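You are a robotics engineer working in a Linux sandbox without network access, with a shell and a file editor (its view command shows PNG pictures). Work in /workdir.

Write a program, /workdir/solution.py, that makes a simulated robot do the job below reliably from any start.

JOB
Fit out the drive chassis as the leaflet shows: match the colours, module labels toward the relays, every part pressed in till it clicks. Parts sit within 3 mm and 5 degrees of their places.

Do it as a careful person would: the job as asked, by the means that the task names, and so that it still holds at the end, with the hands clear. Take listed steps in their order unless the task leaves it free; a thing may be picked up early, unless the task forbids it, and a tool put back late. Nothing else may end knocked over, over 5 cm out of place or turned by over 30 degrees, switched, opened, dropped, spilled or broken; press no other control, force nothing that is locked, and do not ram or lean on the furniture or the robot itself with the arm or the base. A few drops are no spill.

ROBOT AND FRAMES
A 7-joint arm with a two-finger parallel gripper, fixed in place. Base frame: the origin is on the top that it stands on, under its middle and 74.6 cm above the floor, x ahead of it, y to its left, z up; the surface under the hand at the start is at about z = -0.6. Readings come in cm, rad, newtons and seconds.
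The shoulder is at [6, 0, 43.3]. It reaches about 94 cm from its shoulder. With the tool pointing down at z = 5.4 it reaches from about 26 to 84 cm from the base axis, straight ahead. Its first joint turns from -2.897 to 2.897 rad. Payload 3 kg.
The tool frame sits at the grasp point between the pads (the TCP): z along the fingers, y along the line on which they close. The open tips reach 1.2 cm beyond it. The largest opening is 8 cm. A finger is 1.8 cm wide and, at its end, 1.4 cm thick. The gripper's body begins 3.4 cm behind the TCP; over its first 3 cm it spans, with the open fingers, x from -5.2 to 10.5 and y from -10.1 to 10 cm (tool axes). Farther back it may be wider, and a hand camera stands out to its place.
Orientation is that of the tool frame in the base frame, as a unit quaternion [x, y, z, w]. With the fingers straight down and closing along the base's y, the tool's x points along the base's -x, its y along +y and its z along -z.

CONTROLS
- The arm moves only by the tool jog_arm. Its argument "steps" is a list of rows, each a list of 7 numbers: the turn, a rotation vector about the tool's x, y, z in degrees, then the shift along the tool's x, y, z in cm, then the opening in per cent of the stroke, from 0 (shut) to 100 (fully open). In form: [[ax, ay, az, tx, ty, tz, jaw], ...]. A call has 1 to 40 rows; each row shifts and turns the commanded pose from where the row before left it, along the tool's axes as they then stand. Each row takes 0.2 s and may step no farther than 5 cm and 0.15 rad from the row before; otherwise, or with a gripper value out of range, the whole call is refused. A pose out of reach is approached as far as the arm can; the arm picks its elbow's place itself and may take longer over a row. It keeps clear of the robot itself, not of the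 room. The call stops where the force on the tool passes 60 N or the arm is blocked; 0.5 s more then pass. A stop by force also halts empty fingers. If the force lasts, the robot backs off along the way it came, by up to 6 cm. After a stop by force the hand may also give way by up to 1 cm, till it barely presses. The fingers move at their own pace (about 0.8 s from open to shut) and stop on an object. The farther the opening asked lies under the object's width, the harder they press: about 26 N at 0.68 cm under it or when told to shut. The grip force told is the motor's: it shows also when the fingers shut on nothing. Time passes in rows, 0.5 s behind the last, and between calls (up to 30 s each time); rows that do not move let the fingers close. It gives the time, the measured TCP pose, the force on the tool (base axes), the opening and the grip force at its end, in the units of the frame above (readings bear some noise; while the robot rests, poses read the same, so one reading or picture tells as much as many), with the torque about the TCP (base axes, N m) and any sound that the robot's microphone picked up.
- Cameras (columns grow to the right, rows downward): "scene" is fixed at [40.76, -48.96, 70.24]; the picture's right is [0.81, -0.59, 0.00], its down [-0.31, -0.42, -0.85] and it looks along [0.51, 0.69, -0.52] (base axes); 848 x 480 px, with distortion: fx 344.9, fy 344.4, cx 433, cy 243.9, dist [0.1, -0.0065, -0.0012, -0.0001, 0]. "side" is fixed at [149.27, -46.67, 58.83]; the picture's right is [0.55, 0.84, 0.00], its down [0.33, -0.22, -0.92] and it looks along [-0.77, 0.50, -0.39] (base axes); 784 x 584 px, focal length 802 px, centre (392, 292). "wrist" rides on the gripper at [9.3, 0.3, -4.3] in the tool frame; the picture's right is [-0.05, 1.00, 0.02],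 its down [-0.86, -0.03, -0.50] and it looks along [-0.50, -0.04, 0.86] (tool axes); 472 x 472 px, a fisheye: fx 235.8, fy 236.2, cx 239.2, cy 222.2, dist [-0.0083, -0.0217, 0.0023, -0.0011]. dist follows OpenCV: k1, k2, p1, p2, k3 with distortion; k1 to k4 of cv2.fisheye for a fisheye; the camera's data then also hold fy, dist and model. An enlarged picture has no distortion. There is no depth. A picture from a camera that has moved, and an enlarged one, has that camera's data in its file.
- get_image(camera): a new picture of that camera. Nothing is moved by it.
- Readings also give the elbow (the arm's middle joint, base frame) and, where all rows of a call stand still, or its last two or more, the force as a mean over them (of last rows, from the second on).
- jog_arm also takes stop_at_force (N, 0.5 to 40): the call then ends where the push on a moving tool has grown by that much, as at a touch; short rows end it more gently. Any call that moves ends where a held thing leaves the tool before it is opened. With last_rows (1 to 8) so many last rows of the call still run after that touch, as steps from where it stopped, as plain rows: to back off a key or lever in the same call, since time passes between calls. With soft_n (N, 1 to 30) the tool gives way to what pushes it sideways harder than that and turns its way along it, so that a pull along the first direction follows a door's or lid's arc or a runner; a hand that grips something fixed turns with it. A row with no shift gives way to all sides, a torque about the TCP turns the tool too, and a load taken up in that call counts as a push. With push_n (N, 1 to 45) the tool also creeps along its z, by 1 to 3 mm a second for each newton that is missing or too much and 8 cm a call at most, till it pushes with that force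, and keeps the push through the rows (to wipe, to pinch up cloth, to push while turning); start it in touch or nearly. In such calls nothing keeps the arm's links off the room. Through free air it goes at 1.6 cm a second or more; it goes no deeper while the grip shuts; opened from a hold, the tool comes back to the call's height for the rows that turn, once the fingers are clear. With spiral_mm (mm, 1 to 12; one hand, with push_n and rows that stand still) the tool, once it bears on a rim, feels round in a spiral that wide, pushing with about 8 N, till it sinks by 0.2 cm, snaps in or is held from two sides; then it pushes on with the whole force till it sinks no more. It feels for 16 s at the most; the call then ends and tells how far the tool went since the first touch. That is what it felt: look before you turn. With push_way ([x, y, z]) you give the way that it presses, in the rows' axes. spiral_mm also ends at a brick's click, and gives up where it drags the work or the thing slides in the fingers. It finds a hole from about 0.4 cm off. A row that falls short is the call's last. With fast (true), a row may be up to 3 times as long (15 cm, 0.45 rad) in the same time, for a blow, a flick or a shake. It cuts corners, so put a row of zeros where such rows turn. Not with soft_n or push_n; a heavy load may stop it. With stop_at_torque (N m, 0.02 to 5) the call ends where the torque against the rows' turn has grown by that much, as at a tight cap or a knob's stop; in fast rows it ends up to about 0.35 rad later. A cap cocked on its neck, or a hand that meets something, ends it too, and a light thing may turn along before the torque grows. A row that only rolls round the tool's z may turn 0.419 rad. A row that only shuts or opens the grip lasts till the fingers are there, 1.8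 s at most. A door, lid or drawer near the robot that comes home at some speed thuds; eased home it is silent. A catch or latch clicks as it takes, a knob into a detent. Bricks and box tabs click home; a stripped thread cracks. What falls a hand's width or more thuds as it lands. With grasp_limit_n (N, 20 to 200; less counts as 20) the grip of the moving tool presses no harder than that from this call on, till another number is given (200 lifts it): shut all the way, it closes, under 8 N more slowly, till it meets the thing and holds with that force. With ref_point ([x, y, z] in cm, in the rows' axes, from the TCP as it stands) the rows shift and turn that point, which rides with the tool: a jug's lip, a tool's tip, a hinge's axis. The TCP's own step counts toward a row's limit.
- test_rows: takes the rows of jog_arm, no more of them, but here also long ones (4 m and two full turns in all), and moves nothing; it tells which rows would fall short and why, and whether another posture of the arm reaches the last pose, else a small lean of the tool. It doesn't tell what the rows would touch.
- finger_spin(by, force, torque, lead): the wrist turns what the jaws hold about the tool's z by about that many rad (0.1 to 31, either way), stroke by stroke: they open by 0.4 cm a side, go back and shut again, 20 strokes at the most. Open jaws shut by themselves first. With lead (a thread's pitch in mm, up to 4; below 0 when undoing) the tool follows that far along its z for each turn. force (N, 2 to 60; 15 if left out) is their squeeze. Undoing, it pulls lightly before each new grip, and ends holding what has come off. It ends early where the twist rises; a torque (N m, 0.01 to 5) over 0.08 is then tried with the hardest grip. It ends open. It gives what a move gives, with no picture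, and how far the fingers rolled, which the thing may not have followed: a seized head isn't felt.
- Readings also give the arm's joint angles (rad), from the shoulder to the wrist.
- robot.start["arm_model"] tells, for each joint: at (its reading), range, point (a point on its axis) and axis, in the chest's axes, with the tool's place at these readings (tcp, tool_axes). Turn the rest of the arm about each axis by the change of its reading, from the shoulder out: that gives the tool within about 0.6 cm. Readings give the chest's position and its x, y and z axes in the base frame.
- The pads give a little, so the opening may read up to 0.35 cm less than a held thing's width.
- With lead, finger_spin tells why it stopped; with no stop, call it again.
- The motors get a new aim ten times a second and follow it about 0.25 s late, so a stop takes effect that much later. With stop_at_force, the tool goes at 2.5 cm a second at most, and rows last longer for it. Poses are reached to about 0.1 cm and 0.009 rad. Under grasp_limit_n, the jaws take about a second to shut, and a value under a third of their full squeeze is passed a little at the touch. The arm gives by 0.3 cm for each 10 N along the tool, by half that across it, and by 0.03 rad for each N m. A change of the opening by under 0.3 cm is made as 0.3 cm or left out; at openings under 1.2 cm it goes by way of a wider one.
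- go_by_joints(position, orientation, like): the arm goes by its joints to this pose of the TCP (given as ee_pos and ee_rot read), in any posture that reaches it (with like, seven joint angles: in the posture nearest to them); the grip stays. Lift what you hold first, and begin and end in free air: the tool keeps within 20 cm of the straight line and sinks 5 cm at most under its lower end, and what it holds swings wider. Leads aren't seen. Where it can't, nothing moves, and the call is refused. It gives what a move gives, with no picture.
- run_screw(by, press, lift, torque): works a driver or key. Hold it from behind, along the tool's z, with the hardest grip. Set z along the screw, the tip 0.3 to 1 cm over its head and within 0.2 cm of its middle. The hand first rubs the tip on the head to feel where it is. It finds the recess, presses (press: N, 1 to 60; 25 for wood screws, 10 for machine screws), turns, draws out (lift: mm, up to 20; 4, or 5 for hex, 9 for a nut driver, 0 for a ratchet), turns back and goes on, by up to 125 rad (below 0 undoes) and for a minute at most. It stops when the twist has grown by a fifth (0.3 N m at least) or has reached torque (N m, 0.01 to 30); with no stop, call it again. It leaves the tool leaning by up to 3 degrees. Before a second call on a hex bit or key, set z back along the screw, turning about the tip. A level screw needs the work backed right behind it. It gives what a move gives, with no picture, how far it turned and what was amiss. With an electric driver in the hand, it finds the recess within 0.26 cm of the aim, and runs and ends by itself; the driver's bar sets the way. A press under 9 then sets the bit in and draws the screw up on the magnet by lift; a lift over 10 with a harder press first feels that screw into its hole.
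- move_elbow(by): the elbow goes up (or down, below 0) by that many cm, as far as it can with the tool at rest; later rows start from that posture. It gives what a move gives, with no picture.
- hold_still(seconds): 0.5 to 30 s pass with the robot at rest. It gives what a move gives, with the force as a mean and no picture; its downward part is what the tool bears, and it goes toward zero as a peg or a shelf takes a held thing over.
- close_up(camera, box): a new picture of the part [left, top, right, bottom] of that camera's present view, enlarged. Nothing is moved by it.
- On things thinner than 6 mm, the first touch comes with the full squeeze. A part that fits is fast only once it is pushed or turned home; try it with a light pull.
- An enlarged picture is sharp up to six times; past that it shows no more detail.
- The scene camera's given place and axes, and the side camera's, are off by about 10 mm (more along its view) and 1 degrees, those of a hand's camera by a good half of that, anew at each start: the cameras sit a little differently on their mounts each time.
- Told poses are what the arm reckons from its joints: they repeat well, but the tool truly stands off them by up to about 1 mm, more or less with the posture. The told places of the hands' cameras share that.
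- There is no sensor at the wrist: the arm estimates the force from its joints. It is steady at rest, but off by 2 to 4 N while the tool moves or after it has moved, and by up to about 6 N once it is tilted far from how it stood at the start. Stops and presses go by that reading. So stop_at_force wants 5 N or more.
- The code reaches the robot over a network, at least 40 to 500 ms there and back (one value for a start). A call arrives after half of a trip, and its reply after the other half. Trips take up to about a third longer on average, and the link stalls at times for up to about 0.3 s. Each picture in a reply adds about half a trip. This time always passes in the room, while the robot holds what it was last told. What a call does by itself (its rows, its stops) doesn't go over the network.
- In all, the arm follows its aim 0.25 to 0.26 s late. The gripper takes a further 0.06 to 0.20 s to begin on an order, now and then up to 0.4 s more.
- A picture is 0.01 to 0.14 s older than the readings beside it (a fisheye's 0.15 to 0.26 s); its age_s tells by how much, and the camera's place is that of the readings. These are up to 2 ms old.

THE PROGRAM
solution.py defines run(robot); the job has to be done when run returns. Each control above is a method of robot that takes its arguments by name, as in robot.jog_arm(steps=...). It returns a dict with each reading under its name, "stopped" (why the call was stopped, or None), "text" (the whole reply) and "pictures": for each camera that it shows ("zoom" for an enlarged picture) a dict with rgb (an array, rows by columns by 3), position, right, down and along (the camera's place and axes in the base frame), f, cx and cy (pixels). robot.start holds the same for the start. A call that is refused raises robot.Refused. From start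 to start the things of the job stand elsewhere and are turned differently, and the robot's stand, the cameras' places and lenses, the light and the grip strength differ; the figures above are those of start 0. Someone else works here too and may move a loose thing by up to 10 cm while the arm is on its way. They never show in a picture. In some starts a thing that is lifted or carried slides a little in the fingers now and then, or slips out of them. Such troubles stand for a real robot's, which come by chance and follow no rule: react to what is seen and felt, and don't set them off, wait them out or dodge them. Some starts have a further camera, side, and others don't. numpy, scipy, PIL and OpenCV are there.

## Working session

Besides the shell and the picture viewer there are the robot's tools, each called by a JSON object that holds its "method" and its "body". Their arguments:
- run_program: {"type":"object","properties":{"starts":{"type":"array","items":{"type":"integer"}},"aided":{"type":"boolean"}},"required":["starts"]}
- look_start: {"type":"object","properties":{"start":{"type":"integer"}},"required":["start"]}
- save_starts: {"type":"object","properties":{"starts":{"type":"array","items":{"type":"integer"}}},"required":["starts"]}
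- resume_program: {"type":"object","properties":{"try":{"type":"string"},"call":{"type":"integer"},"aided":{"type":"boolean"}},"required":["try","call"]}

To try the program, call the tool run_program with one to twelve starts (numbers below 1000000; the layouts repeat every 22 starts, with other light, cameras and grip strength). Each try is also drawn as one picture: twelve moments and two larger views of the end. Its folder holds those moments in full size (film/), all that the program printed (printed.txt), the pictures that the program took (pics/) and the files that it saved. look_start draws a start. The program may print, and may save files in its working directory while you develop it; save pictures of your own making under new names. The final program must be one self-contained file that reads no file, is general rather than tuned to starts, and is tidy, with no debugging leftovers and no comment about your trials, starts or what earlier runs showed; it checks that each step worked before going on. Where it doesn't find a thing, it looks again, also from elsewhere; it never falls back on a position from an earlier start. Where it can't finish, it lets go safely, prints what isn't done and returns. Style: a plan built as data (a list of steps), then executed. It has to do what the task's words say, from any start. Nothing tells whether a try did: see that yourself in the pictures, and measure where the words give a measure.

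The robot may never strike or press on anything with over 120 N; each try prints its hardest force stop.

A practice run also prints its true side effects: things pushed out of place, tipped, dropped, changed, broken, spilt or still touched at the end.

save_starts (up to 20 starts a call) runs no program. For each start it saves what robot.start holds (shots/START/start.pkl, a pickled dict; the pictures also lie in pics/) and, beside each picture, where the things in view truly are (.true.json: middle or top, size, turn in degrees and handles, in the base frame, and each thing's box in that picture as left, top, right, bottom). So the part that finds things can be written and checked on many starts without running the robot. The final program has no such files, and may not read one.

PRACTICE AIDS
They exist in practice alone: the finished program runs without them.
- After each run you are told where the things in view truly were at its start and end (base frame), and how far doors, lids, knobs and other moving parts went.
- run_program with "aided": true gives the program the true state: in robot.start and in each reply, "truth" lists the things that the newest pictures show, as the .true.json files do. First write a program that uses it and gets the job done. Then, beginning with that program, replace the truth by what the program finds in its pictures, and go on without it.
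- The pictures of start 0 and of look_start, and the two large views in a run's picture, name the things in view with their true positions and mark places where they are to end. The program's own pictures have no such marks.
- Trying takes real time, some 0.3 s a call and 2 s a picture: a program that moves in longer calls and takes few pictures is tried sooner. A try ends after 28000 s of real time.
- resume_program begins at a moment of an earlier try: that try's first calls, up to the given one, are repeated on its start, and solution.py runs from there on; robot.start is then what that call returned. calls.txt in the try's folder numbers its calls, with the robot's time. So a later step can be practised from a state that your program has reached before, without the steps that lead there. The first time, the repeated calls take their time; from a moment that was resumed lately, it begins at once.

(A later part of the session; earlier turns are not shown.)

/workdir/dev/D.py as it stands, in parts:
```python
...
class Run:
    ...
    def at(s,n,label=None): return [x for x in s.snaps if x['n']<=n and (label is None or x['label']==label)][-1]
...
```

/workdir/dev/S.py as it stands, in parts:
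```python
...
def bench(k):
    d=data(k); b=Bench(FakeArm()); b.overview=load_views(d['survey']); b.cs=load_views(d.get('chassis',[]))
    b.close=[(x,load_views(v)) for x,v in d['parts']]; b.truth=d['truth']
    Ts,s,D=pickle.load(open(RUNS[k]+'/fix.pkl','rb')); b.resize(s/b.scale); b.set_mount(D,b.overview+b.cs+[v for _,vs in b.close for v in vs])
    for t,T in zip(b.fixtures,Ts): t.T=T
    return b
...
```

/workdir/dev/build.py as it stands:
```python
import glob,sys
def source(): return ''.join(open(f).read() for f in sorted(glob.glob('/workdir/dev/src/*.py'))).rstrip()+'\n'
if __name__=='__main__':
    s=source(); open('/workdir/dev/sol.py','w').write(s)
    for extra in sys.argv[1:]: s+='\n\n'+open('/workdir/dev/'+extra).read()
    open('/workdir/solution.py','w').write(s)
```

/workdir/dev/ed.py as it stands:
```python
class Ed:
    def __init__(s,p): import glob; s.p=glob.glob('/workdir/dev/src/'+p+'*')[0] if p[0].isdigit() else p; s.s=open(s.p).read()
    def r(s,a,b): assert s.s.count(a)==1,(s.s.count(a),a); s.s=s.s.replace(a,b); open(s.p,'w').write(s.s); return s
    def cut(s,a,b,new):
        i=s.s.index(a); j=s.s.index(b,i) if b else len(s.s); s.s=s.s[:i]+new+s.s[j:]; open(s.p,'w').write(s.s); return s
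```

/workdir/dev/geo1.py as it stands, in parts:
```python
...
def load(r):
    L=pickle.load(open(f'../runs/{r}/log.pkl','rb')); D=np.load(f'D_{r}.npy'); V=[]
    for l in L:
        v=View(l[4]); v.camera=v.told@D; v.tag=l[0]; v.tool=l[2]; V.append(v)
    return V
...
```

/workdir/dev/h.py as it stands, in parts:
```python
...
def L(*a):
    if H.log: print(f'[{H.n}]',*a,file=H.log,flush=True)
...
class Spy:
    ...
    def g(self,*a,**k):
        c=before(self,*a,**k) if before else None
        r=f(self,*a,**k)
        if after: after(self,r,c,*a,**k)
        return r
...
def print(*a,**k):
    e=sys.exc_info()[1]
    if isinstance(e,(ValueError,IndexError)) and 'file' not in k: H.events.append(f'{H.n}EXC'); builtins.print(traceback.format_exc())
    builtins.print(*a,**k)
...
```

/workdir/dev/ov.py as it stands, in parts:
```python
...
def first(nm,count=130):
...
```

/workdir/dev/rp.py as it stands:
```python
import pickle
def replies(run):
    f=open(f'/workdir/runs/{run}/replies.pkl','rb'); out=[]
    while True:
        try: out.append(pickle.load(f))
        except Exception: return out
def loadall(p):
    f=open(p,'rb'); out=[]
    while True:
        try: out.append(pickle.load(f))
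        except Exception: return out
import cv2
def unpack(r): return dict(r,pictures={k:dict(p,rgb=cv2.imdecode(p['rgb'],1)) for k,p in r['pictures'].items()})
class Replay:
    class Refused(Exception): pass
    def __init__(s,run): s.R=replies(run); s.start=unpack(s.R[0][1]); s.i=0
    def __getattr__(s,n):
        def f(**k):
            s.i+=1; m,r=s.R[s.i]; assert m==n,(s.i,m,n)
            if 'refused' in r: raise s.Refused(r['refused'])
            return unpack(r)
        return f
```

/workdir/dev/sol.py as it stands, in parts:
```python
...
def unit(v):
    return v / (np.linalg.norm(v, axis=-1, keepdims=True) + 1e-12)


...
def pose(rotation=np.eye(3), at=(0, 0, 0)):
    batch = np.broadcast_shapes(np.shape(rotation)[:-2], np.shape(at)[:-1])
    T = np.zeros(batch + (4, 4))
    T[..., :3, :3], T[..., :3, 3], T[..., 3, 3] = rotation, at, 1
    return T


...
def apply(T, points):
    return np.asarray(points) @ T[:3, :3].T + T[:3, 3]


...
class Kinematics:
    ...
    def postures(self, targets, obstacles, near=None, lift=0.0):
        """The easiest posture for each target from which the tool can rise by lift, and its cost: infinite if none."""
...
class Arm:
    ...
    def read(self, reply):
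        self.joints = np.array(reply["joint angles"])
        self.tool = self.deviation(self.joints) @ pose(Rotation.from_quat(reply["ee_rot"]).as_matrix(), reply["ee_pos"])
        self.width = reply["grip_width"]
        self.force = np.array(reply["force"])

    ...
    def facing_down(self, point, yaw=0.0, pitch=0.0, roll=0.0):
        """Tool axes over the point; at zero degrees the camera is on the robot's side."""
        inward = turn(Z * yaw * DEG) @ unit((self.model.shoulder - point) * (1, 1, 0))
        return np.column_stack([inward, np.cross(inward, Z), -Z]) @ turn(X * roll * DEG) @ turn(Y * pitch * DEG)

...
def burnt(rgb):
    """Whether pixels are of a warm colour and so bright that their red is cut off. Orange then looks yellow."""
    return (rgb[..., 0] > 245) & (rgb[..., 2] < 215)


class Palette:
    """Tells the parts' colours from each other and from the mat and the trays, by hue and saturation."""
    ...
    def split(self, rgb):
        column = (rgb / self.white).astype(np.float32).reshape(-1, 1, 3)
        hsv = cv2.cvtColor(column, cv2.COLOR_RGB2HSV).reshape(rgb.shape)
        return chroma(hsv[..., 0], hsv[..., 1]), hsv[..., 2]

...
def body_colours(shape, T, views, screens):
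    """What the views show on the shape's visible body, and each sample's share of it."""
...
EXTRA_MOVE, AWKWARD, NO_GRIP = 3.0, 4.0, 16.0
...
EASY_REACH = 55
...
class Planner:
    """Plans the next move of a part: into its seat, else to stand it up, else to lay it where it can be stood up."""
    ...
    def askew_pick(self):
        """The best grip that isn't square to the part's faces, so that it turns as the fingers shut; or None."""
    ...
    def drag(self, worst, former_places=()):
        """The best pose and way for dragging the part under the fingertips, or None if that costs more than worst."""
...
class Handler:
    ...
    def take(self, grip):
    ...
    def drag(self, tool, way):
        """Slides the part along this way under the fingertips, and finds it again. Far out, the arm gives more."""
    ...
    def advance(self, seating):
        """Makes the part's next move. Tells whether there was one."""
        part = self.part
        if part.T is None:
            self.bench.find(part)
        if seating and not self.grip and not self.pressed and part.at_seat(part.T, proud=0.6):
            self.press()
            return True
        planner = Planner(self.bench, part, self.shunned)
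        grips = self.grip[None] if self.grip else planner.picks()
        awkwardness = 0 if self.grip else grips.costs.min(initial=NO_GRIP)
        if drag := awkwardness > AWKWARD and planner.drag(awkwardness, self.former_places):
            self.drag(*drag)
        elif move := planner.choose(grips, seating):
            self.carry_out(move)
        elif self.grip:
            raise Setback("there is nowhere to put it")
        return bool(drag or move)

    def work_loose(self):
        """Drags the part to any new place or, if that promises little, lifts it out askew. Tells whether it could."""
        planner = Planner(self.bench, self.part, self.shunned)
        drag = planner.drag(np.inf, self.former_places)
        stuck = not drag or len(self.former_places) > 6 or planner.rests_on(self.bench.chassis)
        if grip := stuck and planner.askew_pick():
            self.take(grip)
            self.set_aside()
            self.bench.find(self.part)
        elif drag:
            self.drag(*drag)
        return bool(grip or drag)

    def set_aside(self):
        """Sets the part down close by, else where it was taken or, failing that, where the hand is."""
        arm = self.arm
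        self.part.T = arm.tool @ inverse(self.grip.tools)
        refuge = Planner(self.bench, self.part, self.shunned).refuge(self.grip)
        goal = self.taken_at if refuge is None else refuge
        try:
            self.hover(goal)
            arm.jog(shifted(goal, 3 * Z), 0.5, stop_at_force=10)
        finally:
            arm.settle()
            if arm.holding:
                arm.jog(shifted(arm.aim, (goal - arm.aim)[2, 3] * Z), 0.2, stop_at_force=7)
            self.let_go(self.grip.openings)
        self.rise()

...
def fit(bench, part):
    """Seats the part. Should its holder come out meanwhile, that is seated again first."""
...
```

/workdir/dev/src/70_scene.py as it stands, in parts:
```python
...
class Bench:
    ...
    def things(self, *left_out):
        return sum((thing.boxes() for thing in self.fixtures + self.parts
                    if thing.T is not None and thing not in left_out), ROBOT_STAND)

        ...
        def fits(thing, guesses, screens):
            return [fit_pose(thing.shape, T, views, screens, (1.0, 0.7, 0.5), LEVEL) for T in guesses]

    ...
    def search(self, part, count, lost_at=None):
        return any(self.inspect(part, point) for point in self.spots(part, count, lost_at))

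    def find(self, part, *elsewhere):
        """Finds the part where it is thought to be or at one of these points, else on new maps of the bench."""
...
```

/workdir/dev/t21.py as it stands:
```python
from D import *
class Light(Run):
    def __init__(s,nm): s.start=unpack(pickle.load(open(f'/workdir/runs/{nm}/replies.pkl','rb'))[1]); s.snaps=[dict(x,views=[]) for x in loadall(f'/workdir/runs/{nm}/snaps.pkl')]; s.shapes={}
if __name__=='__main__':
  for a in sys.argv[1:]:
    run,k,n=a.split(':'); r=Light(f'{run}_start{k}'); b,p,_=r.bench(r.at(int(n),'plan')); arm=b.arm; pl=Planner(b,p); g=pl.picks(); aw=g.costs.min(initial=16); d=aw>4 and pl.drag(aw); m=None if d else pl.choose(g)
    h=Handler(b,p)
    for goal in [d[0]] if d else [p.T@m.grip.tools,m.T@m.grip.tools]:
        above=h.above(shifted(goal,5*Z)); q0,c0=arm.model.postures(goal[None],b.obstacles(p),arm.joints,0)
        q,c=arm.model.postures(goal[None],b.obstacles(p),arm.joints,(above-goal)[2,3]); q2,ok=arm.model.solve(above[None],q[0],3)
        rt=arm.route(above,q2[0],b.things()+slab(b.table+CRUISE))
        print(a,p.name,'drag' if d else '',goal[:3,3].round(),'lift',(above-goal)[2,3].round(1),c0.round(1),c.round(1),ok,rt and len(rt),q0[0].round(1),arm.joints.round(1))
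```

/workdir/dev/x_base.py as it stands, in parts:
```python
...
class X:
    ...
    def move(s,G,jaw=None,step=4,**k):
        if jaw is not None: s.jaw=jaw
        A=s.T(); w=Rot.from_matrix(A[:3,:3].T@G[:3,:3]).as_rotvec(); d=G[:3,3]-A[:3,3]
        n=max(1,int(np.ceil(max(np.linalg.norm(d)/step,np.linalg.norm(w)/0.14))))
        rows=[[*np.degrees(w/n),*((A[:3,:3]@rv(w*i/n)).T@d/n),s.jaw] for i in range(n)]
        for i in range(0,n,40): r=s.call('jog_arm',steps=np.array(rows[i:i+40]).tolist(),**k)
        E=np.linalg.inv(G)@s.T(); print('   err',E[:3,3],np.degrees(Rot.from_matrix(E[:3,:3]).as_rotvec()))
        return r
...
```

View /workdir/pics/m1.png

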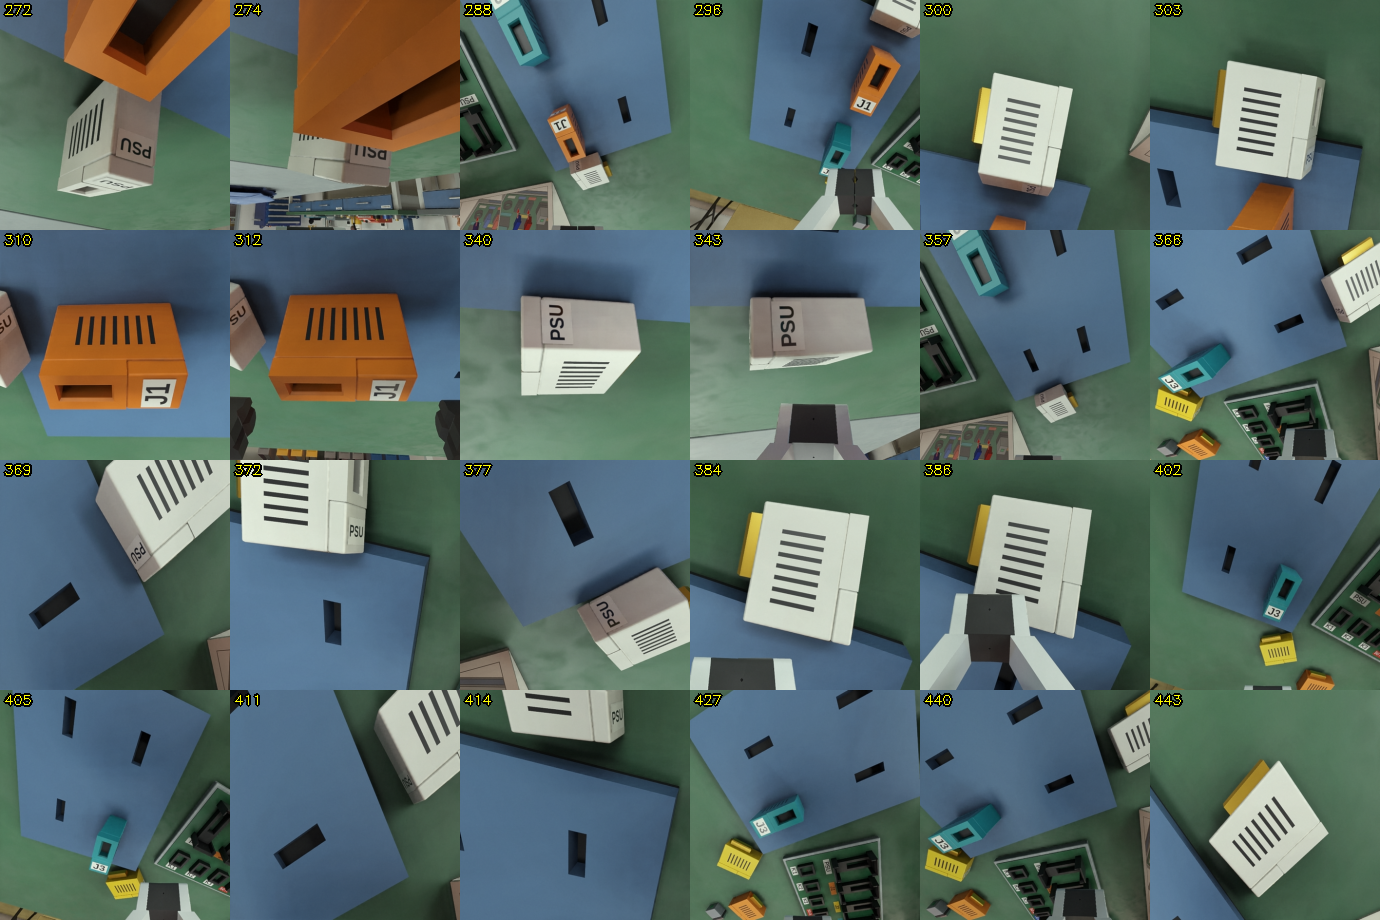

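```bash
cd /workdir/dev; export OMP_NUM_THREADS=1 OPENBLAS_NUM_THREADS=1; cat > t54.py <<'E'
from t21 import *
r=Light('027_start239'); x=[s for s in r.snaps if s['label']=='plan' and s['i']==4][0]; b,p,_=r.bench(x); m=b.arm.model; print(m.shoulder,m.points[0],m.low,m.high)
pl=Planner(b,p,without=b.parts)
out=unit((p.T[:3,3]-m.points[0])*(1,1,0)); print('radial',np.linalg.norm((p.T[:3,3]-m.points[0])[:2]))
for z in (2.5,4,6):
  for yaw in (0,180):
    row=[]
    for pitch in (20,30,40,50,60):
        rs=np.arange(78,90,0.25); pts=m.points[0]*(1,1,0)+np.outer(rs,out)+z*Z
        t=pose(b.arm.facing_down(pts[0],yaw,pitch*(-1 if yaw==0 else 1)),pts)
        e=m.postures(t,pl.table,lift=10)[1]; row.append((rs[np.isfinite(e)].max(initial=0),e[np.isfinite(e)][-1:].round(1).tolist()))
    print(z,yaw,row)
print(np.linalg.norm((apply(p.T,np.array([[0,-y,2.4] for y in (0,.8,1.6,2.4)]))-m.points[0])[:,:2],axis=1),apply(p.T,np.array([[0,-2.4,2.4]])))
E
python3 t54.py
```

```text
[ 6.01   0.001 43.28 ] [ 6.01   0.001 43.28 ] [-2.862 -1.728 -2.862  0.105 -2.862 -0.576 -3.648] [2.862 1.728 2.862 3.037 2.862 3.124 2.077]
radial 85.92646357287585
2.5 0 [(np.float64(82.75), [2.1]), (np.float64(84.25), [2.3]), (np.float64(84.5), [2.0]), (np.float64(83.5), [1.9]), (np.float64(0.0), [])]
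2.5 180 [(np.float64(82.75), [2.1]), (np.float64(84.25), [2.3]), (np.float64(84.5), [2.0]), (np.float64(83.5), [1.9]), (np.float64(0.0), [])]
4 0 [(np.float64(83.5), [2.3]), (np.float64(85.0), [2.5]), (np.float64(85.5), [2.3]), (np.float64(84.75), [2.0]), (np.float64(0.0), [])]
4 180 [(np.float64(83.5), [2.4]), (np.float64(85.0), [2.5]), (np.float64(85.5), [2.3]), (np.float64(84.75), [2.0]), (np.float64(0.0), [])]
6 0 [(np.float64(84.0), [2.1]), (np.float64(85.75), [2.3]), (np.float64(86.5), [2.5]), (np.float64(86.0), [2.1]), (np.float64(84.0), [2.3])]
6 180 [(np.float64(84.0), [2.1]), (np.float64(85.75), [2.4]), (np.float64(86.5), [2.5]), (np.float64(86.0), [2.2]), (np.float64(84.0), [2.4])]
[86.254 85.854 85.459 85.069] [[78.921 43.826  6.18 ]]
```

```bash
cd /workdir/dev; export OMP_NUM_THREADS=1 OPENBLAS_NUM_THREADS=1; cat > t55.py <<'E'
from t21 import *
import re
def desc(p,g):
    if g is None: return 'None'
    t=p.T@g.tools; return f'close{g.tools[:3,1].round(2)} tcp{g.tools[:3,3].round(1)} toolz{t[:3,2].round(2)} w{g.widths:.1f} o{g.openings:.1f} c{g.costs:.1f}'
if __name__=='__main__':
  for f in sorted(glob.glob('/workdir/runs/02[0-9]_start*/log.txt'))[int(sys.argv[1])::2]:
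    nm=f.split('/')[3]; r=None; L=open(f).read().split('\n'); seen=set()
    for i,l in enumerate(L):
        m=re.match(r"\[(\d+)\] DRAG (.*?) ([\d.]+|inf) \('\[(.*?)\]",l)
        if m and m[1] not in seen:
            q=np.array(m[4].split(),float)
            if np.hypot(q[0]-6,q[1])>78:
                seen.add(m[1]); r=r or Light(nm); xs=[s for s in r.snaps if s['label']=='plan' and s['n']==int(m[1])]; b,p,_=r.bench(xs[0])
                nxt=next((k for k in L[i:] if 'INSPECT '+m[2] in k and 'None' not in k),None); e=nxt and np.array(re.search(r'\] [\d.]+ \[(.*?)\] up',nxt)[1].split(),float)
                print(nm[1:3],nm[-3:],m[1],m[2].split()[-1][:3],'r%.0f>%.0f'%(np.hypot(p.T[0,3]-6,p.T[1,3]),np.hypot(e[0]-6,e[1]) if nxt else 0),p.T[2,:3].round(1),desc(p,Planner(b,p).askew_pick()),flush=True)
E
timeout 550 python3 t55.py 0 > /tmp/a0 2>&1 & sleep 2; timeout 550 python3 t55.py 1 > /tmp/a1 2>&1; wait; cat /tmp/a0 /tmp/a1 | sed 's/  */ /g' | sort
```

```text
20 173 235 mod r53>84 [ 1. 0. -0.] close[-0. -1. -0.] tcp[ 0.5 -0. 0.7] toolz[-0. -0. -1.] w2.7 o4.3 c0.7
20 173 266 mod r84>76 [-0.9 -0.3 -0. ] close[0.22 0.13 0.97] tcp[-2.5 -1. 0.3] toolz[ 0.36 0.08 -0.93] w6.7 o8.0 c10.9
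20 173 290 mod r84>76 [-0.9 -0.3 -0. ] close[0.22 0.13 0.97] tcp[-0.8 -0.4 0.3] toolz[ 0.52 -0.04 -0.85] w6.7 o8.0 c6.7
23 195 225 mod r55>84 [ 1. 0. -0.] close[-0. -1. -0.] tcp[0.5 0. 0.7] toolz[-0. -0. -1.] w2.7 o4.3 c0.7
23 195 265 mod r84>76 [-0.9 -0.3 0. ] close[0.2 0.23 0.95] tcp[-2.5 -0.9 0.4] toolz[ 0.35 0.12 -0.93] w7.0 o8.0 c11.8
23 195 291 mod r84>76 [-0.9 -0.3 0. ] close[0.24 0.11 0.96] tcp[-0.8 -0.4 0.3] toolz[ 0.52 -0.04 -0.85] w6.6 o8.0 c7.8
24 217 225 mod r53>85 [ 1. 0. -0.] close[-0. -1. -0.] tcp[ 0.5 -0. 0.7] toolz[-0. -0. -1.] w2.7 o4.3 c0.7
24 217 262 mod r85>77 [-1. -0.3 0.1] close[ 0.29 -0.93 -0.23] tcp[-2.9 -0.9 0.3] toolz[ 0.37 0.29 -0.88] w7.7 o8.0 c11.8
24 217 289 mod r85>77 [-1. -0.3 0.1] close[0.21 0.36 0.91] tcp[-0.7 -0.8 0.7] toolz[ 0.52 0.03 -0.85] w7.4 o8.0 c10.3
26 239 222 mod r53>83 [ 1. 0. -0.] close[-0. -1. -0.] tcp[0.5 0. 0.7] toolz[-0. -0. -1.] w2.7 o4.3 c0.7
26 239 256 mod r83>76 [-0.9 -0.4 0. ] close[0.25 0.12 0.96] tcp[-2. -0.9 0.4] toolz[ 0.25 0.15 -0.96] w6.7 o8.0 c9.3
26 239 284 mod r83>76 [-0.9 -0.4 0. ] close[0.25 0.12 0.96] tcp[-0.9 -0.4 0.3] toolz[ 0.36 0.08 -0.93] w6.7 o8.0 c6.6
27 217 231 mod r53>85 [ 1. 0. -0.] close[-0. -1. -0.] tcp[0.5 0. 0.7] toolz[-0. -0. -1.] w2.7 o4.3 c0.7
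27 217 268 mod r85>75 [-0.9 -0.3 0. ] close[0.19 0.24 0.95] tcp[-2.3 -1.4 0.5] toolz[ 0.35 0.12 -0.93] w7.0 o8.0 c13.5
27 217 295 mod r85>75 [-0.9 -0.3 0. ] close[0.19 0.24 0.95] tcp[-0.9 -1. 0.5] toolz[ 0.52 0.03 -0.85] w7.0 o8.0 c9.1
27 239 221 mod r53>84 [ 1. 0. -0.] close[-0. -1. -0.] tcp[0.5 0. 0.7] toolz[-0. -0. -1.] w2.7 o4.3 c0.7
27 239 247 mod r86>84 [-0. -0.3 1. ] close[-0.94 -0.29 0.19] tcp[ 0. -0.7 1.9] toolz[ 0.67 0.03 -0.74] w5.1 o6.7 c9.3
27 239 282 mod r84>77 [-0.9 -0.4 0. ] close[0.2 0.21 0.96] tcp[-1.1 -0.5 0.4] toolz[ 0.52 0.03 -0.85] w6.9 o8.0 c7.3
```

```bash
cd /workdir/dev; export OMP_NUM_THREADS=1 OPENBLAS_NUM_THREADS=1; python3 - <<'E'
from ed import Ed
e=Ed('85')
e.r('''        """Makes the part's next move. Tells whether there was one."""
''','''        """Makes the part's next move. Tells whether there was one.

        Far out, where a drag could tip the part beyond reach, any grip is tried first.
        """
''')
e.r('''        if drag := awkwardness > AWKWARD''','''        far_out = np.linalg.norm((part.T[:3, 3] - self.arm.model.shoulder)[:2]) > EASY_REACH + 25
        if far_out and awkwardness >= NO_GRIP and len(self.shunned) < 3 and self.lift_askew(planner):
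            return True
        if drag := awkwardness > AWKWARD''')
e.cut('''        if grip := stuck and planner.askew_pick():''','    def set_aside','''        if stuck and self.lift_askew(planner):
            return True
        if drag:
            self.drag(*drag)
        return bool(drag)

    def lift_askew(self, planner):
        """Lifts the part out by a grip that isn't square to it, and sets it aside. Tells whether there was one."""
        if grip := planner.askew_pick():
            self.take(grip)
            self.set_aside()
            self.bench.find(self.part)
        return bool(grip)

''')
E
cat > f7.py <<'E'
_plan_for=plan_for
def far_first(bench):
    fit(bench,max(bench.parts[:4],key=lambda p:np.hypot(p.T[0,3]-6,p.T[1,3])))
def plan_for(parts,trays): return _plan_for(parts,trays)[:15]+[(far_first,),(withdraw,)]
E
python3 build.py && python3 lint.py; python3 build.py h.py f7.py
```

```text
once: ['__add__', 'run']
undefined set()
src/10_geometry.py []
src/20_shapes.py []
src/30_view.py []
src/40_arm.py []
src/50_fixtures.py []
src/60_parts.py []
src/70_scene.py []
src/80_planning.py []
src/85_handling.py []
src/90_job.py []
```

{"method": "run_program", "body": {"starts": [283,305,327,349], "aided": true}}

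```text
start 283: the program ran to its end; ended at 426 s after 264 calls; force stops 0; side effects: none; picture: runs/034_start283/film.png
truly, at the start (base frame, cm): drive chassis middle [52.5, 30.8, 1.9], turned -127.0 degrees; white power module middle [80.3, 43.1, 3.2], turned -118.0 degrees; orange drive module middle [70.8, 44.2, 3.8], turned -120.0 degrees; yellow drive module middle [48.0, 51.1, 1.0], turned 4.0 degrees; teal drive module middle [60.4, 50.1, 3.8], turned -120.0 degrees; white terminal plug middle [24.0, 15.2, 0.5], turned -35.0 degrees; orange terminal plug middle [33.8, 25.0, 0.5], turned -154.0 degrees; yellow terminal plug middle [35.9, 10.5, 2.2], turned -111.0 degrees; teal terminal plug middle [30.3, 28.3, 0.5], turned 173.0 degrees; plug-in relay middle [45.3, 19.3, 0.8], turned -29.0 degrees; plug-in relay middle [33.6, 5.1, 2.9], turned 67.0 degrees; plug-in relay middle [47.2, -4.6, 0.8], turned 51.0 degrees; red flat fuse middle [43.2, -6.9, 0.2], turned 73.0 degrees; blue flat fuse middle [38.1, -5.1, 0.2], turned -113.0 degrees; clock battery middle [41.2, 2.9, 3.3], turned -19.0 degrees; drive chassis leaflet middle [70.0, 10.1, 13.0], turned -127.0 degrees
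truly, at the end (base frame, cm): drive chassis middle [52.5, 30.8, 1.9], turned -127.0 degrees; white power module middle [60.2, 35.1, 4.4], turned -127.0 degrees; orange drive module middle [70.8, 44.2, 3.8], turned -120.0 degrees; yellow drive module middle [48.0, 51.1, 1.0], turned 4.0 degrees; teal drive module middle [60.4, 50.1, 3.8], turned -120.0 degrees; white terminal plug middle [24.0, 15.2, 0.5], turned -35.0 degrees; orange terminal plug middle [33.8, 25.0, 0.5], turned -154.0 degrees; yellow terminal plug middle [35.9, 10.5, 2.2], turned -111.0 degrees; teal terminal plug middle [30.3, 28.3, 0.5], turned 173.0 degrees; plug-in relay middle [45.3, 19.3, 0.8], turned -29.0 degrees; plug-in relay middle [33.6, 5.1, 2.9], turned 67.0 degrees; plug-in relay middle [47.2, -4.6, 0.8], turned 51.0 degrees; red flat fuse middle [43.2, -6.9, 0.2], turned 73.0 degrees; blue flat fuse middle [38.1, -5.1, 0.2], turned -113.0 degrees; clock battery middle [41.2, 2.9, 3.3], turned -19.0 degrees; drive chassis leaflet middle [70.0, 10.1, 13.0], turned -127.0 degrees
264 448 +-------------

start 305: the program ran to its end; ended at 444 s after 282 calls; force stops 0; side effects: none; picture: runs/034_start305/film.png
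truly, at the start (base frame, cm): drive chassis middle [52.5, 30.8, 1.9], turned -127.0 degrees; white power module middle [80.3, 43.1, 3.2], turned -118.0 degrees; orange drive module middle [70.8, 44.2, 3.8], turned -120.0 degrees; yellow drive module middle [47.0, 52.5, 1.0], turned -28.0 degrees; teal drive module middle [60.4, 50.1, 3.8], turned -120.0 degrees; white terminal plug middle [24.0, 15.2, 0.5], turned -35.0 degrees; orange terminal plug middle [33.8, 25.0, 0.5], turned -154.0 degrees; yellow terminal plug middle [35.9, 10.5, 2.2], turned -109.0 degrees; teal terminal plug middle [30.3, 28.3, 0.5], turned 173.0 degrees; plug-in relay middle [45.3, 19.3, 0.8], turned -29.0 degrees; plug-in relay middle [33.6, 5.1, 2.9], turned 67.0 degrees; plug-in relay middle [47.2, -4.6, 0.8], turned 51.0 degrees; red flat fuse middle [43.2, -6.9, 0.2], turned 73.0 degrees; blue flat fuse middle [38.1, -5.1, 0.2], turned -113.0 degrees; clock battery middle [41.2, 2.9, 3.3], turned -19.0 degrees; chassis plug board middle [37.2, 9.9, 0.7], turned -113.0 degrees
truly, at the end (base frame, cm): drive chassis middle [52.5, 30.8, 1.9], turned -127.0 degrees; white power module middle [60.2, 35.1, 4.4], turned -127.0 degrees; orange drive module middle [70.8, 44.2, 3.8], turned -120.0 degrees; yellow drive module middle [47.0, 52.5, 1.0], turned -28.0 degrees; teal drive module middle [60.4, 50.1, 3.8], turned -120.0 degrees; white terminal plug middle [24.0, 15.2, 0.5], turned -35.0 degrees; orange terminal plug middle [33.8, 25.0, 0.5], turned -154.0 degrees; yellow terminal plug middle [35.9, 10.5, 2.2], turned -109.0 degrees; teal terminal plug middle [30.3, 28.3, 0.5], turned 173.0 degrees; plug-in relay middle [45.3, 19.3, 0.8], turned -29.0 degrees; plug-in relay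 middle [33.6, 5.1, 2.9], turned 67.0 degrees; plug-in relay middle [47.2, -4.6, 0.8], turned 51.0 degrees; red flat fuse middle [43.2, -6.9, 0.2], turned 73.0 degrees; blue flat fuse middle [38.1, -5.1, 0.2], turned -113.0 degrees; clock battery middle [41.2, 2.9, 3.3], turned -19.0 degrees; drive chassis leaflet middle [70.0, 10.1, 13.0], turned -127.0 degrees
282 476 +-------------

start 327: the program ran to its end; ended at 529 s after 355 calls; force stops 0; side effects: none; picture: runs/034_start327/film.png
truly, at the start (base frame, cm): drive chassis middle [52.5, 30.8, 1.9], turned -127.0 degrees; white power module middle [80.4, 43.0, 3.2], turned -118.0 degrees; orange drive module middle [70.8, 44.2, 3.8], turned -120.0 degrees; yellow drive module middle [48.6, 53.9, 1.0], turned -25.0 degrees; teal drive module middle [60.4, 50.1, 3.8], turned -120.0 degrees; white terminal plug middle [24.0, 15.1, 0.5], turned -35.0 degrees; orange terminal plug middle [33.8, 25.0, 0.5], turned -154.0 degrees; yellow terminal plug middle [35.9, 10.5, 2.2], turned -109.0 degrees; teal terminal plug middle [30.3, 28.2, 0.5], turned 173.0 degrees; plug-in relay middle [45.3, 19.3, 0.8], turned -29.0 degrees; plug-in relay middle [33.6, 5.1, 2.9], turned 67.0 degrees; plug-in relay middle [47.2, -4.6, 0.8], turned 51.0 degrees; red flat fuse middle [43.2, -6.9, 0.2], turned 73.0 degrees; blue flat fuse middle [38.1, -5.2, 0.2], turned -113.0 degrees; clock battery middle [41.2, 2.9, 3.3], turned -19.0 degrees; chassis plug board middle [37.2, 9.9, 0.7], turned -113.0 degrees
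truly, at the end (base frame, cm): drive chassis middle [52.5, 30.8, 1.9], turned -127.0 degrees; white power module middle [60.2, 35.1, 4.4], turned -127.0 degrees; orange drive module middle [70.8, 44.2, 3.8], turned -120.0 degrees; yellow drive module middle [48.6, 53.9, 1.0], turned -25.0 degrees; teal drive module middle [60.4, 50.1, 3.8], turned -120.0 degrees; white terminal plug middle [24.0, 15.1, 0.5], turned -35.0 degrees; orange terminal plug middle [33.8, 25.0, 0.5], turned -154.0 degrees; yellow terminal plug middle [35.9, 10.5, 2.2], turned -109.0 degrees; teal terminal plug middle [30.3, 28.2, 0.5], turned 173.0 degrees; plug-in relay middle [45.3, 19.3, 0.8], turned -29.0 degrees; plug-in relay middle [33.6, 5.1, 2.9], turned 67.0 degrees; plug-in relay middle [47.2, -4.6, 0.8], turned 51.0 degrees; red flat fuse middle [43.2, -6.9, 0.2], turned 73.0 degrees; blue flat fuse middle [38.1, -5.2, 0.2], turned -113.0 degrees; clock battery middle [41.2, 2.9, 3.3], turned -19.0 degrees; drive chassis leaflet middle [70.0, 10.1, 13.0], turned -127.0 degrees
355 550 +------------- 249s

start 349: the program ran to its end; ended at 558 s after 360 calls; force stops 0; side effects: none; picture: runs/034_start349/film.png
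truly, at the start (base frame, cm): drive chassis middle [52.5, 30.8, 1.9], turned -127.0 degrees; white power module middle [80.3, 43.1, 3.2], turned -118.0 degrees; orange drive module middle [70.8, 44.2, 3.8], turned -120.0 degrees; yellow drive module middle [48.0, 52.7, 1.0], turned -12.0 degrees; teal drive module middle [60.4, 50.1, 3.8], turned -120.0 degrees; white terminal plug middle [24.0, 15.2, 0.5], turned -35.0 degrees; orange terminal plug middle [33.8, 25.0, 0.5], turned -154.0 degrees; yellow terminal plug middle [35.9, 10.5, 2.2], turned -112.0 degrees; teal terminal plug middle [30.3, 28.3, 0.5], turned 173.0 degrees; plug-in relay middle [45.3, 19.3, 0.8], turned -29.0 degrees; plug-in relay middle [33.6, 5.1, 2.9], turned 67.0 degrees; plug-in relay middle [47.2, -4.6, 0.8], turned 51.0 degrees; red flat fuse middle [43.2, -6.8, 0.2], turned 73.0 degrees; blue flat fuse middle [38.1, -5.1, 0.2], turned -113.0 degrees; clock battery middle [41.2, 2.9, 3.3], turned -19.0 degrees; drive chassis leaflet middle [70.0, 10.1, 13.0], turned -127.0 degrees
truly, at the end (base frame, cm): drive chassis middle [52.5, 30.8, 1.9], turned -127.0 degrees; white power module middle [60.2, 35.1, 4.4], turned -127.0 degrees; orange drive module middle [70.8, 44.2, 3.8], turned -120.0 degrees; yellow drive module middle [48.0, 52.7, 1.0], turned -12.0 degrees; teal drive module middle [60.4, 50.1, 3.8], turned -120.0 degrees; white terminal plug middle [24.0, 15.2, 0.5], turned -35.0 degrees; orange terminal plug middle [33.8, 25.0, 0.5], turned -154.0 degrees; yellow terminal plug middle [35.9, 10.5, 2.2], turned -112.0 degrees; teal terminal plug middle [30.3, 28.3, 0.5], turned 173.0 degrees; plug-in relay middle [45.3, 19.3, 0.8], turned -29.0 degrees; plug-in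 relay middle [33.6, 5.1, 2.9], turned 67.0 degrees; plug-in relay middle [47.2, -4.6, 0.8], turned 51.0 degrees; red flat fuse middle [43.2, -6.8, 0.2], turned 73.0 degrees; blue flat fuse middle [38.1, -5.1, 0.2], turned -113.0 degrees; clock battery middle [41.2, 2.9, 3.3], turned -19.0 degrees; drive chassis leaflet middle [70.0, 10.1, 13.0], turned -127.0 degrees
360 580 +------------- 272:lie where it did
```

```bash
cd /workdir/dev; for s in 283 349 327; do echo == $s; n=$(grep -n -m1 "sight" ../runs/034_start$s/log.txt | head -1 | cut -d: -f1); grep -E "truth white power|PLAN white mod|INSPECT white mod|let go|SETBACK|thud|DRAG| 7 \[" ../runs/034_start$s/log.txt | sed 's/  */ /g; s/truth white power module/T/; s/in holder.*//' | cut -c1-120 | awk -F'[][]' '$2>195' | head -26; done
```

```text
== 283
[203] T (80.4, 43.1, 3.3) -114.0 16
[204] T (80.5, 43.2, 5.2) -114.0 16
[205] T (80.4, 43.3, 11.8) -114.0 16
[206] T (80.4, 43.2, 12.7) -114.0 16
[207] T (71.1, 39.3, 12.9) -111.0 20
[208] T (59.9, 31.2, 12.8) -113.0 16
[209] T (59.9, 31.2, 11.7) -113.0 16
[210] T (59.9, 31.2, 14.8) -113.0 16
[211] T (36.0, 40.7, 14.8) -113.0 16
[212] T (36.0, 40.7, 7.8) -113.0 16
[213] T (36.0, 40.7, 7.9) -113.0 16
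[214] T (36.0, 40.7, 5.9) -113.0 16
[216] T (36.1, 40.7, 3.3) -113.0 16
[216] . jog 16 7 [35.77 40.69 6.87] F [1. 2. 1.] w 2.9 23 stopped in row 16: touch
[217] T (35.3, 40.9, 2.7) -113.0 0
[217] let go at [36.06 41.52 3.55] up[-0.25 -0.24 0.94] 
[218] T (35.2, 40.9, 2.7) -113.0 0
[226] INSPECT white module [36.06 41.52 3.55] 0.94 [35.18 40.98 2.72] up[-0. -0. 1.]
[226] PLAN white module x+0/+0 o1.6 w2.52>seat:1 tcp[0. 0.8 0.3] to[60.09 35.24 4.37] 388
[235] T (35.3, 41.0, 2.7) -113.0 0
[236] T (35.2, 41.0, 4.6) -113.0 0
[237] T (35.2, 40.9, 7.7) -113.0 0
[238] T (35.2, 40.9, 12.8) -113.0 1
[239] T (60.2, 35.1, 11.8) -127.0 1
[243] T (60.2, 35.1, 8.1) -127.0 0
[244] T (60.2, 35.1, 8.0) -127.0 0
== 349
[242] T (80.7, 43.4, 3.3) -108.0 16
[243] T (80.8, 43.6, 5.0) -106.0 17
[244] T (80.7, 43.7, 11.5) -106.0 17
[245] T (80.7, 43.7, 12.5) -106.0 17
[246] T (71.5, 39.7, 12.5) -103.0 15
[247] T (60.2, 31.7, 12.5) -105.0 18
[248] T (60.2, 31.8, 11.6) -105.0 18
[249] T (60.3, 31.7, 14.5) -105.0 18
[250] T (37.8, 41.2, 14.5) -105.0 18
[251] T (37.8, 41.2, 7.9) -105.0 18
[253] T (37.8, 41.2, 5.8) -105.0 18
[255] T (37.8, 41.2, 3.2) -106.0 17
[255] . jog 16 7 [37.1 40.67 7.03] F [-1. -1. 0.] w 2.56 22 stopped in row 16: touch
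[256] T (36.5, 39.5, 2.1) -104.0 48
[256] let go at [37.47 41.48 3.57] up[-0.25 -0.24 0.94] 
[257] T (36.1, 38.2, 1.0) -104.0 90
[264] INSPECT white module [37.47 41.48 3.57] 0.95 [36.14 38.17 0.98] up[-1. -0. 0.]
[264] PLAN white module y+37/-52 o1.6 w6.20>stand:8 tcp[-1.08 0. 2.57] to[30. 47.5 2.73] 440
[271] T (43.4, 42.5, 1.0) -115.0 90
[272] SETBACK it doesn't lie where it did
[288] INSPECT white module [36.13 38.19 0.99] 0.89 [43.38 42.46 0.96] up[-1. -0. 0.]
[288] PLAN white module y-29/+60 o1.6 w6.20>stand:7 tcp[-0.82 0. 0.15] to[30. 47.5 2.73] 473
[299] T (43.4, 42.4, 1.0) -51.0 90
[300] T (43.4, 42.4, 2.9) 161.0 90
[301] T (43.4, 42.4, 10.0) -152.0 90
[302] T (25.5, 56.1, 10.4) -68.0 73
== 327
[241] T (80.6, 43.1, 3.2) -112.0 15
[242] T (80.6, 43.1, 5.2) -112.0 15
[243] T (80.6, 43.1, 11.7) -112.0 15
[244] T (80.6, 43.1, 12.8) -112.0 15
[245] T (71.2, 39.4, 12.9) -109.0 18
[246] T (60.0, 31.2, 12.8) -112.0 15
[247] T (60.0, 31.1, 11.8) -112.0 15
[248] T (60.0, 31.1, 14.7) -112.0 15
[249] T (58.8, 33.1, 4.4) 150.0 60
[249] SETBACK the held thing left the tool; the commanded pose is now the measured one
[251] let go at [55.4 35.23 13.74] up[-0.25 -0.23 0.94] 
[261] INSPECT white module [55.4 35.23 13.74] 0.43 None
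[312] INSPECT white module [59. 32.5 3.53] 0.96 [58.81 33.05 4.36] up[0.87 0. 0.49]
[312] PLAN white module y+45/-15 o1.6 w6.20>seat:6 tcp[0.36 0. 1.88] to[60.18 35.09 4.34] 487
[325] T (58.8, 33.1, 6.3) 150.0 60
[326] T (58.8, 33.1, 10.8) 150.0 60
[327] T (58.8, 33.1, 14.9) 150.0 60
[328] T (60.7, 31.9, 14.3) -174.0 28
[329] T (60.2, 35.1, 14.4) -127.0 0
[330] T (60.2, 35.2, 11.3) -127.0 0
[334] T (60.1, 35.2, 8.0) -127.0 0
[337] T (60.2, 35.2, 7.3) -127.0 0
[338] T (60.2, 35.2, 7.0) -127.0 0
[339] T (60.2, 35.1, 5.1) -127.0 0
[339] . jog 28 7 [59.94 34.79 7.02] F [0. 1. 2.] w 6.2 23 stopped in row 20: touch
[341] T (60.2, 35.1, 5.0) -127.0 0
```

```bash
cd /workdir/dev; export OMP_NUM_THREADS=1 OPENBLAS_NUM_THREADS=1; cat > t56.py <<'E'
from D import *
import re
out=[]
for f in sorted(glob.glob('/workdir/runs/02[5-9]_start*/log.txt')+glob.glob('/workdir/runs/03*_start*/log.txt'))[::-1][int(sys.argv[1])::2]:
    nm=f.split('/')[3]
    try: r=Run(nm)
    except Exception: continue
    for l in open(f):
        m=re.match(r'\[(\d+)\] INSPECT (orange|yellow|red|white) ',l)
        if not m or 'None' in l: continue
        n=int(m[1]); x=r.at(n,'inspect'); later=[s for s in r.snaps if s['n']>=n and s is not x]
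        if not later or later[0]['Ts'][x['i']] is None: continue
        b,p,vs=r.bench(x); T=later[0]['Ts'][x['i']]
        rgb,sh=body_colours(p.shape,T,vs,b.things(p)); out.append((nm,n,m[2],p.kind,rgb,sh,vars(b.palette)))
    pickle.dump(out,open(f'/tmp/col{sys.argv[1]}.pkl','wb'))
E
timeout 500 python3 t56.py 0 > /tmp/a0 2>&1 & sleep 2; timeout 500 python3 t56.py 1 > /tmp/a1 2>&1; wait; cat /tmp/a0 /tmp/a1 | tail; cat > t57.py <<'E'
from D import *
A=pickle.load(open('/tmp/col0.pkl','rb'))+pickle.load(open('/tmp/col1.pkl','rb')); print(len(A))
for nm,n,c,k,rgb,sh,pv in A:
    P=Palette.__new__(Palette); vars(P).update(pv); bs=sh@burnt(rgb)
    f={q:P.fits(q,rgb,sh) for q in ('orange','yellow','red','white')}
    other={'orange':'yellow','yellow':'orange','white':'orange','red':'orange'}[c]
    if bs>0.3 or f[c]<0.95 or f[other]>0.5: print(nm[1:3],nm[-3:],n,c,k,'burnt%.2f own%.2f other%.2f'%(bs,f[c],f[other]))
E
python3 t57.py
```

```text
399
34 349 106 yellow plug burnt0.33 own1.00 other0.14
33 268 83 orange module burnt0.87 own1.00 other0.53
33 268 89 yellow module burnt0.87 own1.00 other0.44
33 268 110 orange plug burnt0.85 own1.00 other0.45
33 268 116 yellow plug burnt0.81 own1.00 other0.36
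33 268 128 red fuse burnt0.47 own1.00 other0.00
33 268 1498 orange plug burnt0.58 own1.00 other0.12
33 268 1595 orange module burnt0.67 own1.00 other0.13
33 268 1610 orange plug burnt0.57 own1.00 other0.05
33 268 1657 orange module burnt0.86 own1.00 other0.39
31 261 91 yellow module burnt0.40 own1.00 other0.17
31 261 103 orange plug burnt0.84 own1.00 other0.00
31 261 109 yellow plug burnt0.64 own1.00 other0.27
31 261 505 orange plug burnt0.85 own1.00 other0.00
31 255 103 orange plug burnt0.47 own1.00 other0.01
31 255 109 yellow plug burnt0.52 own1.00 other0.31
29 202 88 yellow module burnt0.38 own1.00 other0.06
29 202 122 red fuse burnt0.36 own1.00 other0.11
29 189 81 orange module burnt0.52 own1.00 other0.00
29 189 87 yellow module burnt0.88 own1.00 other0.68
29 189 100 orange plug burnt0.77 own1.00 other0.00
29 189 106 yellow plug burnt0.61 own1.00 other0.45
29 189 118 red fuse burnt0.81 own1.00 other0.01
29 149 84 orange module burnt0.88 own1.00 other0.00
29 149 90 yellow module burnt0.89 own1.00 other0.62
29 149 102 orange plug burnt0.76 own1.00 other0.15
29 149 108 yellow plug burnt0.75 own1.00 other0.37
27 217 87 orange module burnt0.63 own1.00 other0.00
27 217 93 yellow module burnt0.87 own1.00 other0.60
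27 217 105 orange plug burnt0.85 own1.00 other0.00
27 217 111 yellow plug burnt0.53 own1.00 other0.28
27 217 126 red fuse burnt0.87 own1.00 other0.05
27 217 554 yellow module burnt0.88 own1.00 other0.69
26 239 529 yellow module burnt0.50 own1.00 other0.09
26 218 84 orange module burnt0.32 own1.00 other0.00
26 218 90 yellow module burnt0.78 own1.00 other0.32
26 218 102 orange plug burnt0.77 own1.00 other0.04
26 218 108 yellow plug burnt0.32 own1.00 other0.29
26 218 120 red fuse burnt0.77 own1.00 other0.03
26 215 82 orange module burnt0.81 own1.00 other0.00
26 215 88 yellow module burnt0.87 own1.00 other0.52
26 215 100 orange plug burnt0.83 own1.00 other0.00
26 215 106 yellow plug burnt0.46 own1.00 other0.08
25 214 85 orange module burnt0.39 own1.00 other0.00
25 193 81 orange module burnt0.62 own1.00 other0.00
25 193 87 yellow module burnt0.58 own1.00 other0.13
25 193 1290 red fuse burnt0.49 own1.00 other0.05
33 257 108 yellow plug burnt0.52 own1.00 other0.12
31 257 102 orange plug burnt0.49 own1.00 other0.01
31 257 108 yellow plug burnt0.34 own1.00 other0.16
29 216 124 red fuse burnt0.87 own1.00 other0.05
29 198 81 orange module burnt0.47 own1.00 other0.01
29 198 87 yellow module burnt0.56 own1.00 other0.12
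29 167 82 orange module burnt0.56 own1.00 other0.00
29 167 100 orange plug burnt0.72 own1.00 other0.01
29 167 106 yellow plug burnt0.54 own1.00 other0.19
27 203 102 orange plug burnt0.79 own1.00 other0.04
27 203 108 yellow plug burnt0.41 own1.00 other0.14
26 242 83 orange module burnt0.48 own1.00 other0.00
26 242 90 yellow module burnt0.48 own1.00 other0.09
26 242 115 yellow plug burnt0.46 own1.00 other0.09
26 232 100 orange plug burnt0.35 own1.00 other0.01
26 228 83 orange module burnt0.37 own1.00 other0.00
26 228 89 yellow module burnt0.89 own1.00 other0.60
26 228 104 orange plug burnt0.84 own1.00 other0.06
26 228 110 yellow plug burnt0.63 own1.00 other0.16
26 216 124 red fuse burnt0.88 own1.00 other0.03
26 216 1183 orange plug burnt0.40 own1.00 other0.00
26 216 1585 red fuse burnt0.47 own1.00 other0.00
25 220 82 orange module burnt0.87 own1.00 other0.02
25 220 88 yellow module burnt0.84 own1.00 other0.43
25 220 110 orange plug burnt0.57 own1.00 other0.02
25 220 318 orange module burnt0.38 own1.00 other0.00
25 220 827 yellow plug burnt0.86 own1.00 other0.49
25 212 82 orange module burnt0.40 own1.00 other0.00
25 212 88 yellow module burnt0.34 own1.00 other0.05
25 212 122 red fuse burnt0.36 own1.00 other0.04
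25 212 280 orange module burnt0.70 own1.00 other0.00
25 203 83 orange module burnt0.86 own1.00 other0.00
25 203 90 yellow module burnt0.32 own1.00 other0.07
25 203 104 orange plug burnt0.79 own1.00 other0.07
25 203 110 yellow plug burnt0.32 own1.00 other0.13
```

```bash
cd /workdir/dev; export OMP_NUM_THREADS=1 OPENBLAS_NUM_THREADS=1; cat > t57.py <<'E'
from D import *
A=pickle.load(open('/tmp/col0.pkl','rb'))+pickle.load(open('/tmp/col1.pkl','rb'))
for w in (0.05,0.02,0.01,0.004):
  own=[];oth=[]
  for nm,n,c,k,rgb,sh,pv in A:
    P=Palette.__new__(Palette); vars(P).update(pv); t=sh*np.where(burnt(rgb),w/0.05,1); t*=sh.sum()/t.sum()
    other={'orange':'yellow','yellow':'orange','white':'orange','red':'orange'}[c]
    own.append(P.fits(c,rgb,t/3)*3); oth.append(P.fits(other,rgb,t))
  print(w,np.sort(own)[:5].round(2),np.sort(oth)[-6:].round(2),[A[i][2:4] for i in np.argsort(oth)[-2:]])
E
python3 t57.py
```

```text
0.05 [1.34 1.39 1.46 1.49 1.51] [0.53 0.6  0.6  0.62 0.68 0.69] [('yellow', 'module'), ('yellow', 'module')]
0.02 [1.34 1.37 1.44 1.49 1.5 ] [0.31 0.33 0.38 0.4  0.42 0.44] [('yellow', 'module'), ('yellow', 'plug')]
0.01 [1.34 1.36 1.44 1.48 1.49] [0.26 0.26 0.27 0.29 0.35 0.43] [('yellow', 'plug'), ('yellow', 'plug')]
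0.004 [1.34 1.35 1.43 1.48 1.49] [0.21 0.23 0.26 0.26 0.34 0.43] [('yellow', 'plug'), ('yellow', 'plug')]
```

```bash
cd /workdir/dev; python3 - <<'E'
from ed import Ed
e=Ed('60')
e.r('np.where(burnt(rgb), 0.05, 1)','np.where(burnt(rgb), 0.01, 1)')
e.r('''"""From 0 to 1, how well a surface fits the colour. Where it mirrors the mat or a tray, it tells nothing."""''','''"""From 0 to 1, how well a surface fits the colour. Burnt patches and mirror images tell next to nothing."""''')
E
python3 build.py && python3 lint.py | tr '\n' ' '; cp ../solution.py final_035.py; rm -rf src_035; cp -r src src_035; grep -c "pickle\|truth" ../solution.py; sed -n '/^def burnt/,/^def body_colours/p' ../solution.py; sed -n '/^def sample/,/^class EdgeMatch/p' ../solution.py | tail -6
```

```text
once: ['__add__', 'run'] undefined set() src/10_geometry.py [] src/20_shapes.py [] src/30_view.py [] src/40_arm.py [] src/50_fixtures.py [] src/60_parts.py [] src/70_scene.py [] src/80_planning.py [] src/85_handling.py [] src/90_job.py [] 0
def burnt(rgb):
    """Whether pixels are of a warm colour and so bright that their red is cut off. Orange then looks yellow."""
    return (rgb[..., 0] > 245) & (rgb[..., 2] < 215)


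class Palette:
    """Tells the parts' colours from each other and from the mat and the trays, by hue and saturation."""

    def __init__(self, white, mat, tray):
        self.white, self.mat = 255 * white / white.mean(), mat
        self.tints = {name: [chroma(*tint) for tint in tints] for name, tints in TINTS.items()}
        self.tints.update(mat=[self.split(mat)[0]], tray=[self.split(tray)[0]])

    def split(self, rgb):
        column = (rgb / self.white).astype(np.float32).reshape(-1, 1, 3)
        hsv = cv2.cvtColor(column, cv2.COLOR_RGB2HSV).reshape(rgb.shape)
        return chroma(hsv[..., 0], hsv[..., 1]), hsv[..., 2]

    def likeness(self, colour, rgb):
        """From 0 to 1, how much the pixels look like the colour."""
        if not rgb.size:
            return np.zeros(rgb.shape[:-1])
        tint, value = self.split(rgb)
        away = {name: np.min([np.abs(tint - t) for t in tints], 0) for name, tints in self.tints.items()}
        own = away.pop(colour if colour in away else "neutral")
        if colour == "orange":
            away["yellow"] += burnt(rgb)
        darkest = {"white": 0.4, "grey": 0.2, "blue": 0.22}.get(colour, 0.15)
        lead = np.min(list(away.values()), 0) - own
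        return np.clip(0.5 + 10 * lead, 0, 1) * np.clip(2 * value / darkest - 1.5, 0, 1)

    def balanced(self, rgb):
        """A picture's pixels without its own colour cast, going by the mat among them."""
        for _ in range(2):
            mat = rgb[::7][self.likeness("mat", rgb[::7]) > 0.1]
            gain = self.mat / np.median(mat, 0) if len(mat) > 100 else np.ones(3)
            rgb = rgb * (gain / gain.mean()).astype(np.float32)
        return rgb

    def fits(self, colour, rgb, shares):
        """From 0 to 1, how well a surface fits the colour. Burnt patches and mirror images tell next to nothing."""
        mirrored = self.likeness("mat", rgb) + self.likeness("tray", rgb)
        trust = shares * np.where(burnt(rgb), 0.01, 1)
        shares = trust * shares.sum() / (trust.sum() + 1e-6)
        return min(1, shares @ (2 * self.likeness(colour, rgb) + 0.7 * mirrored))


def body_colours(shape, T, views, screens):
    values = cv2.remap(image, grid, None, cv2.INTER_LINEAR, borderMode=cv2.BORDER_REPLICATE)
    return values.reshape((-1,) + image.shape[2:])[:len(flat)].reshape(pixels.shape[:-1] + image.shape[2:])


@dataclass
class EdgeMatch:
```

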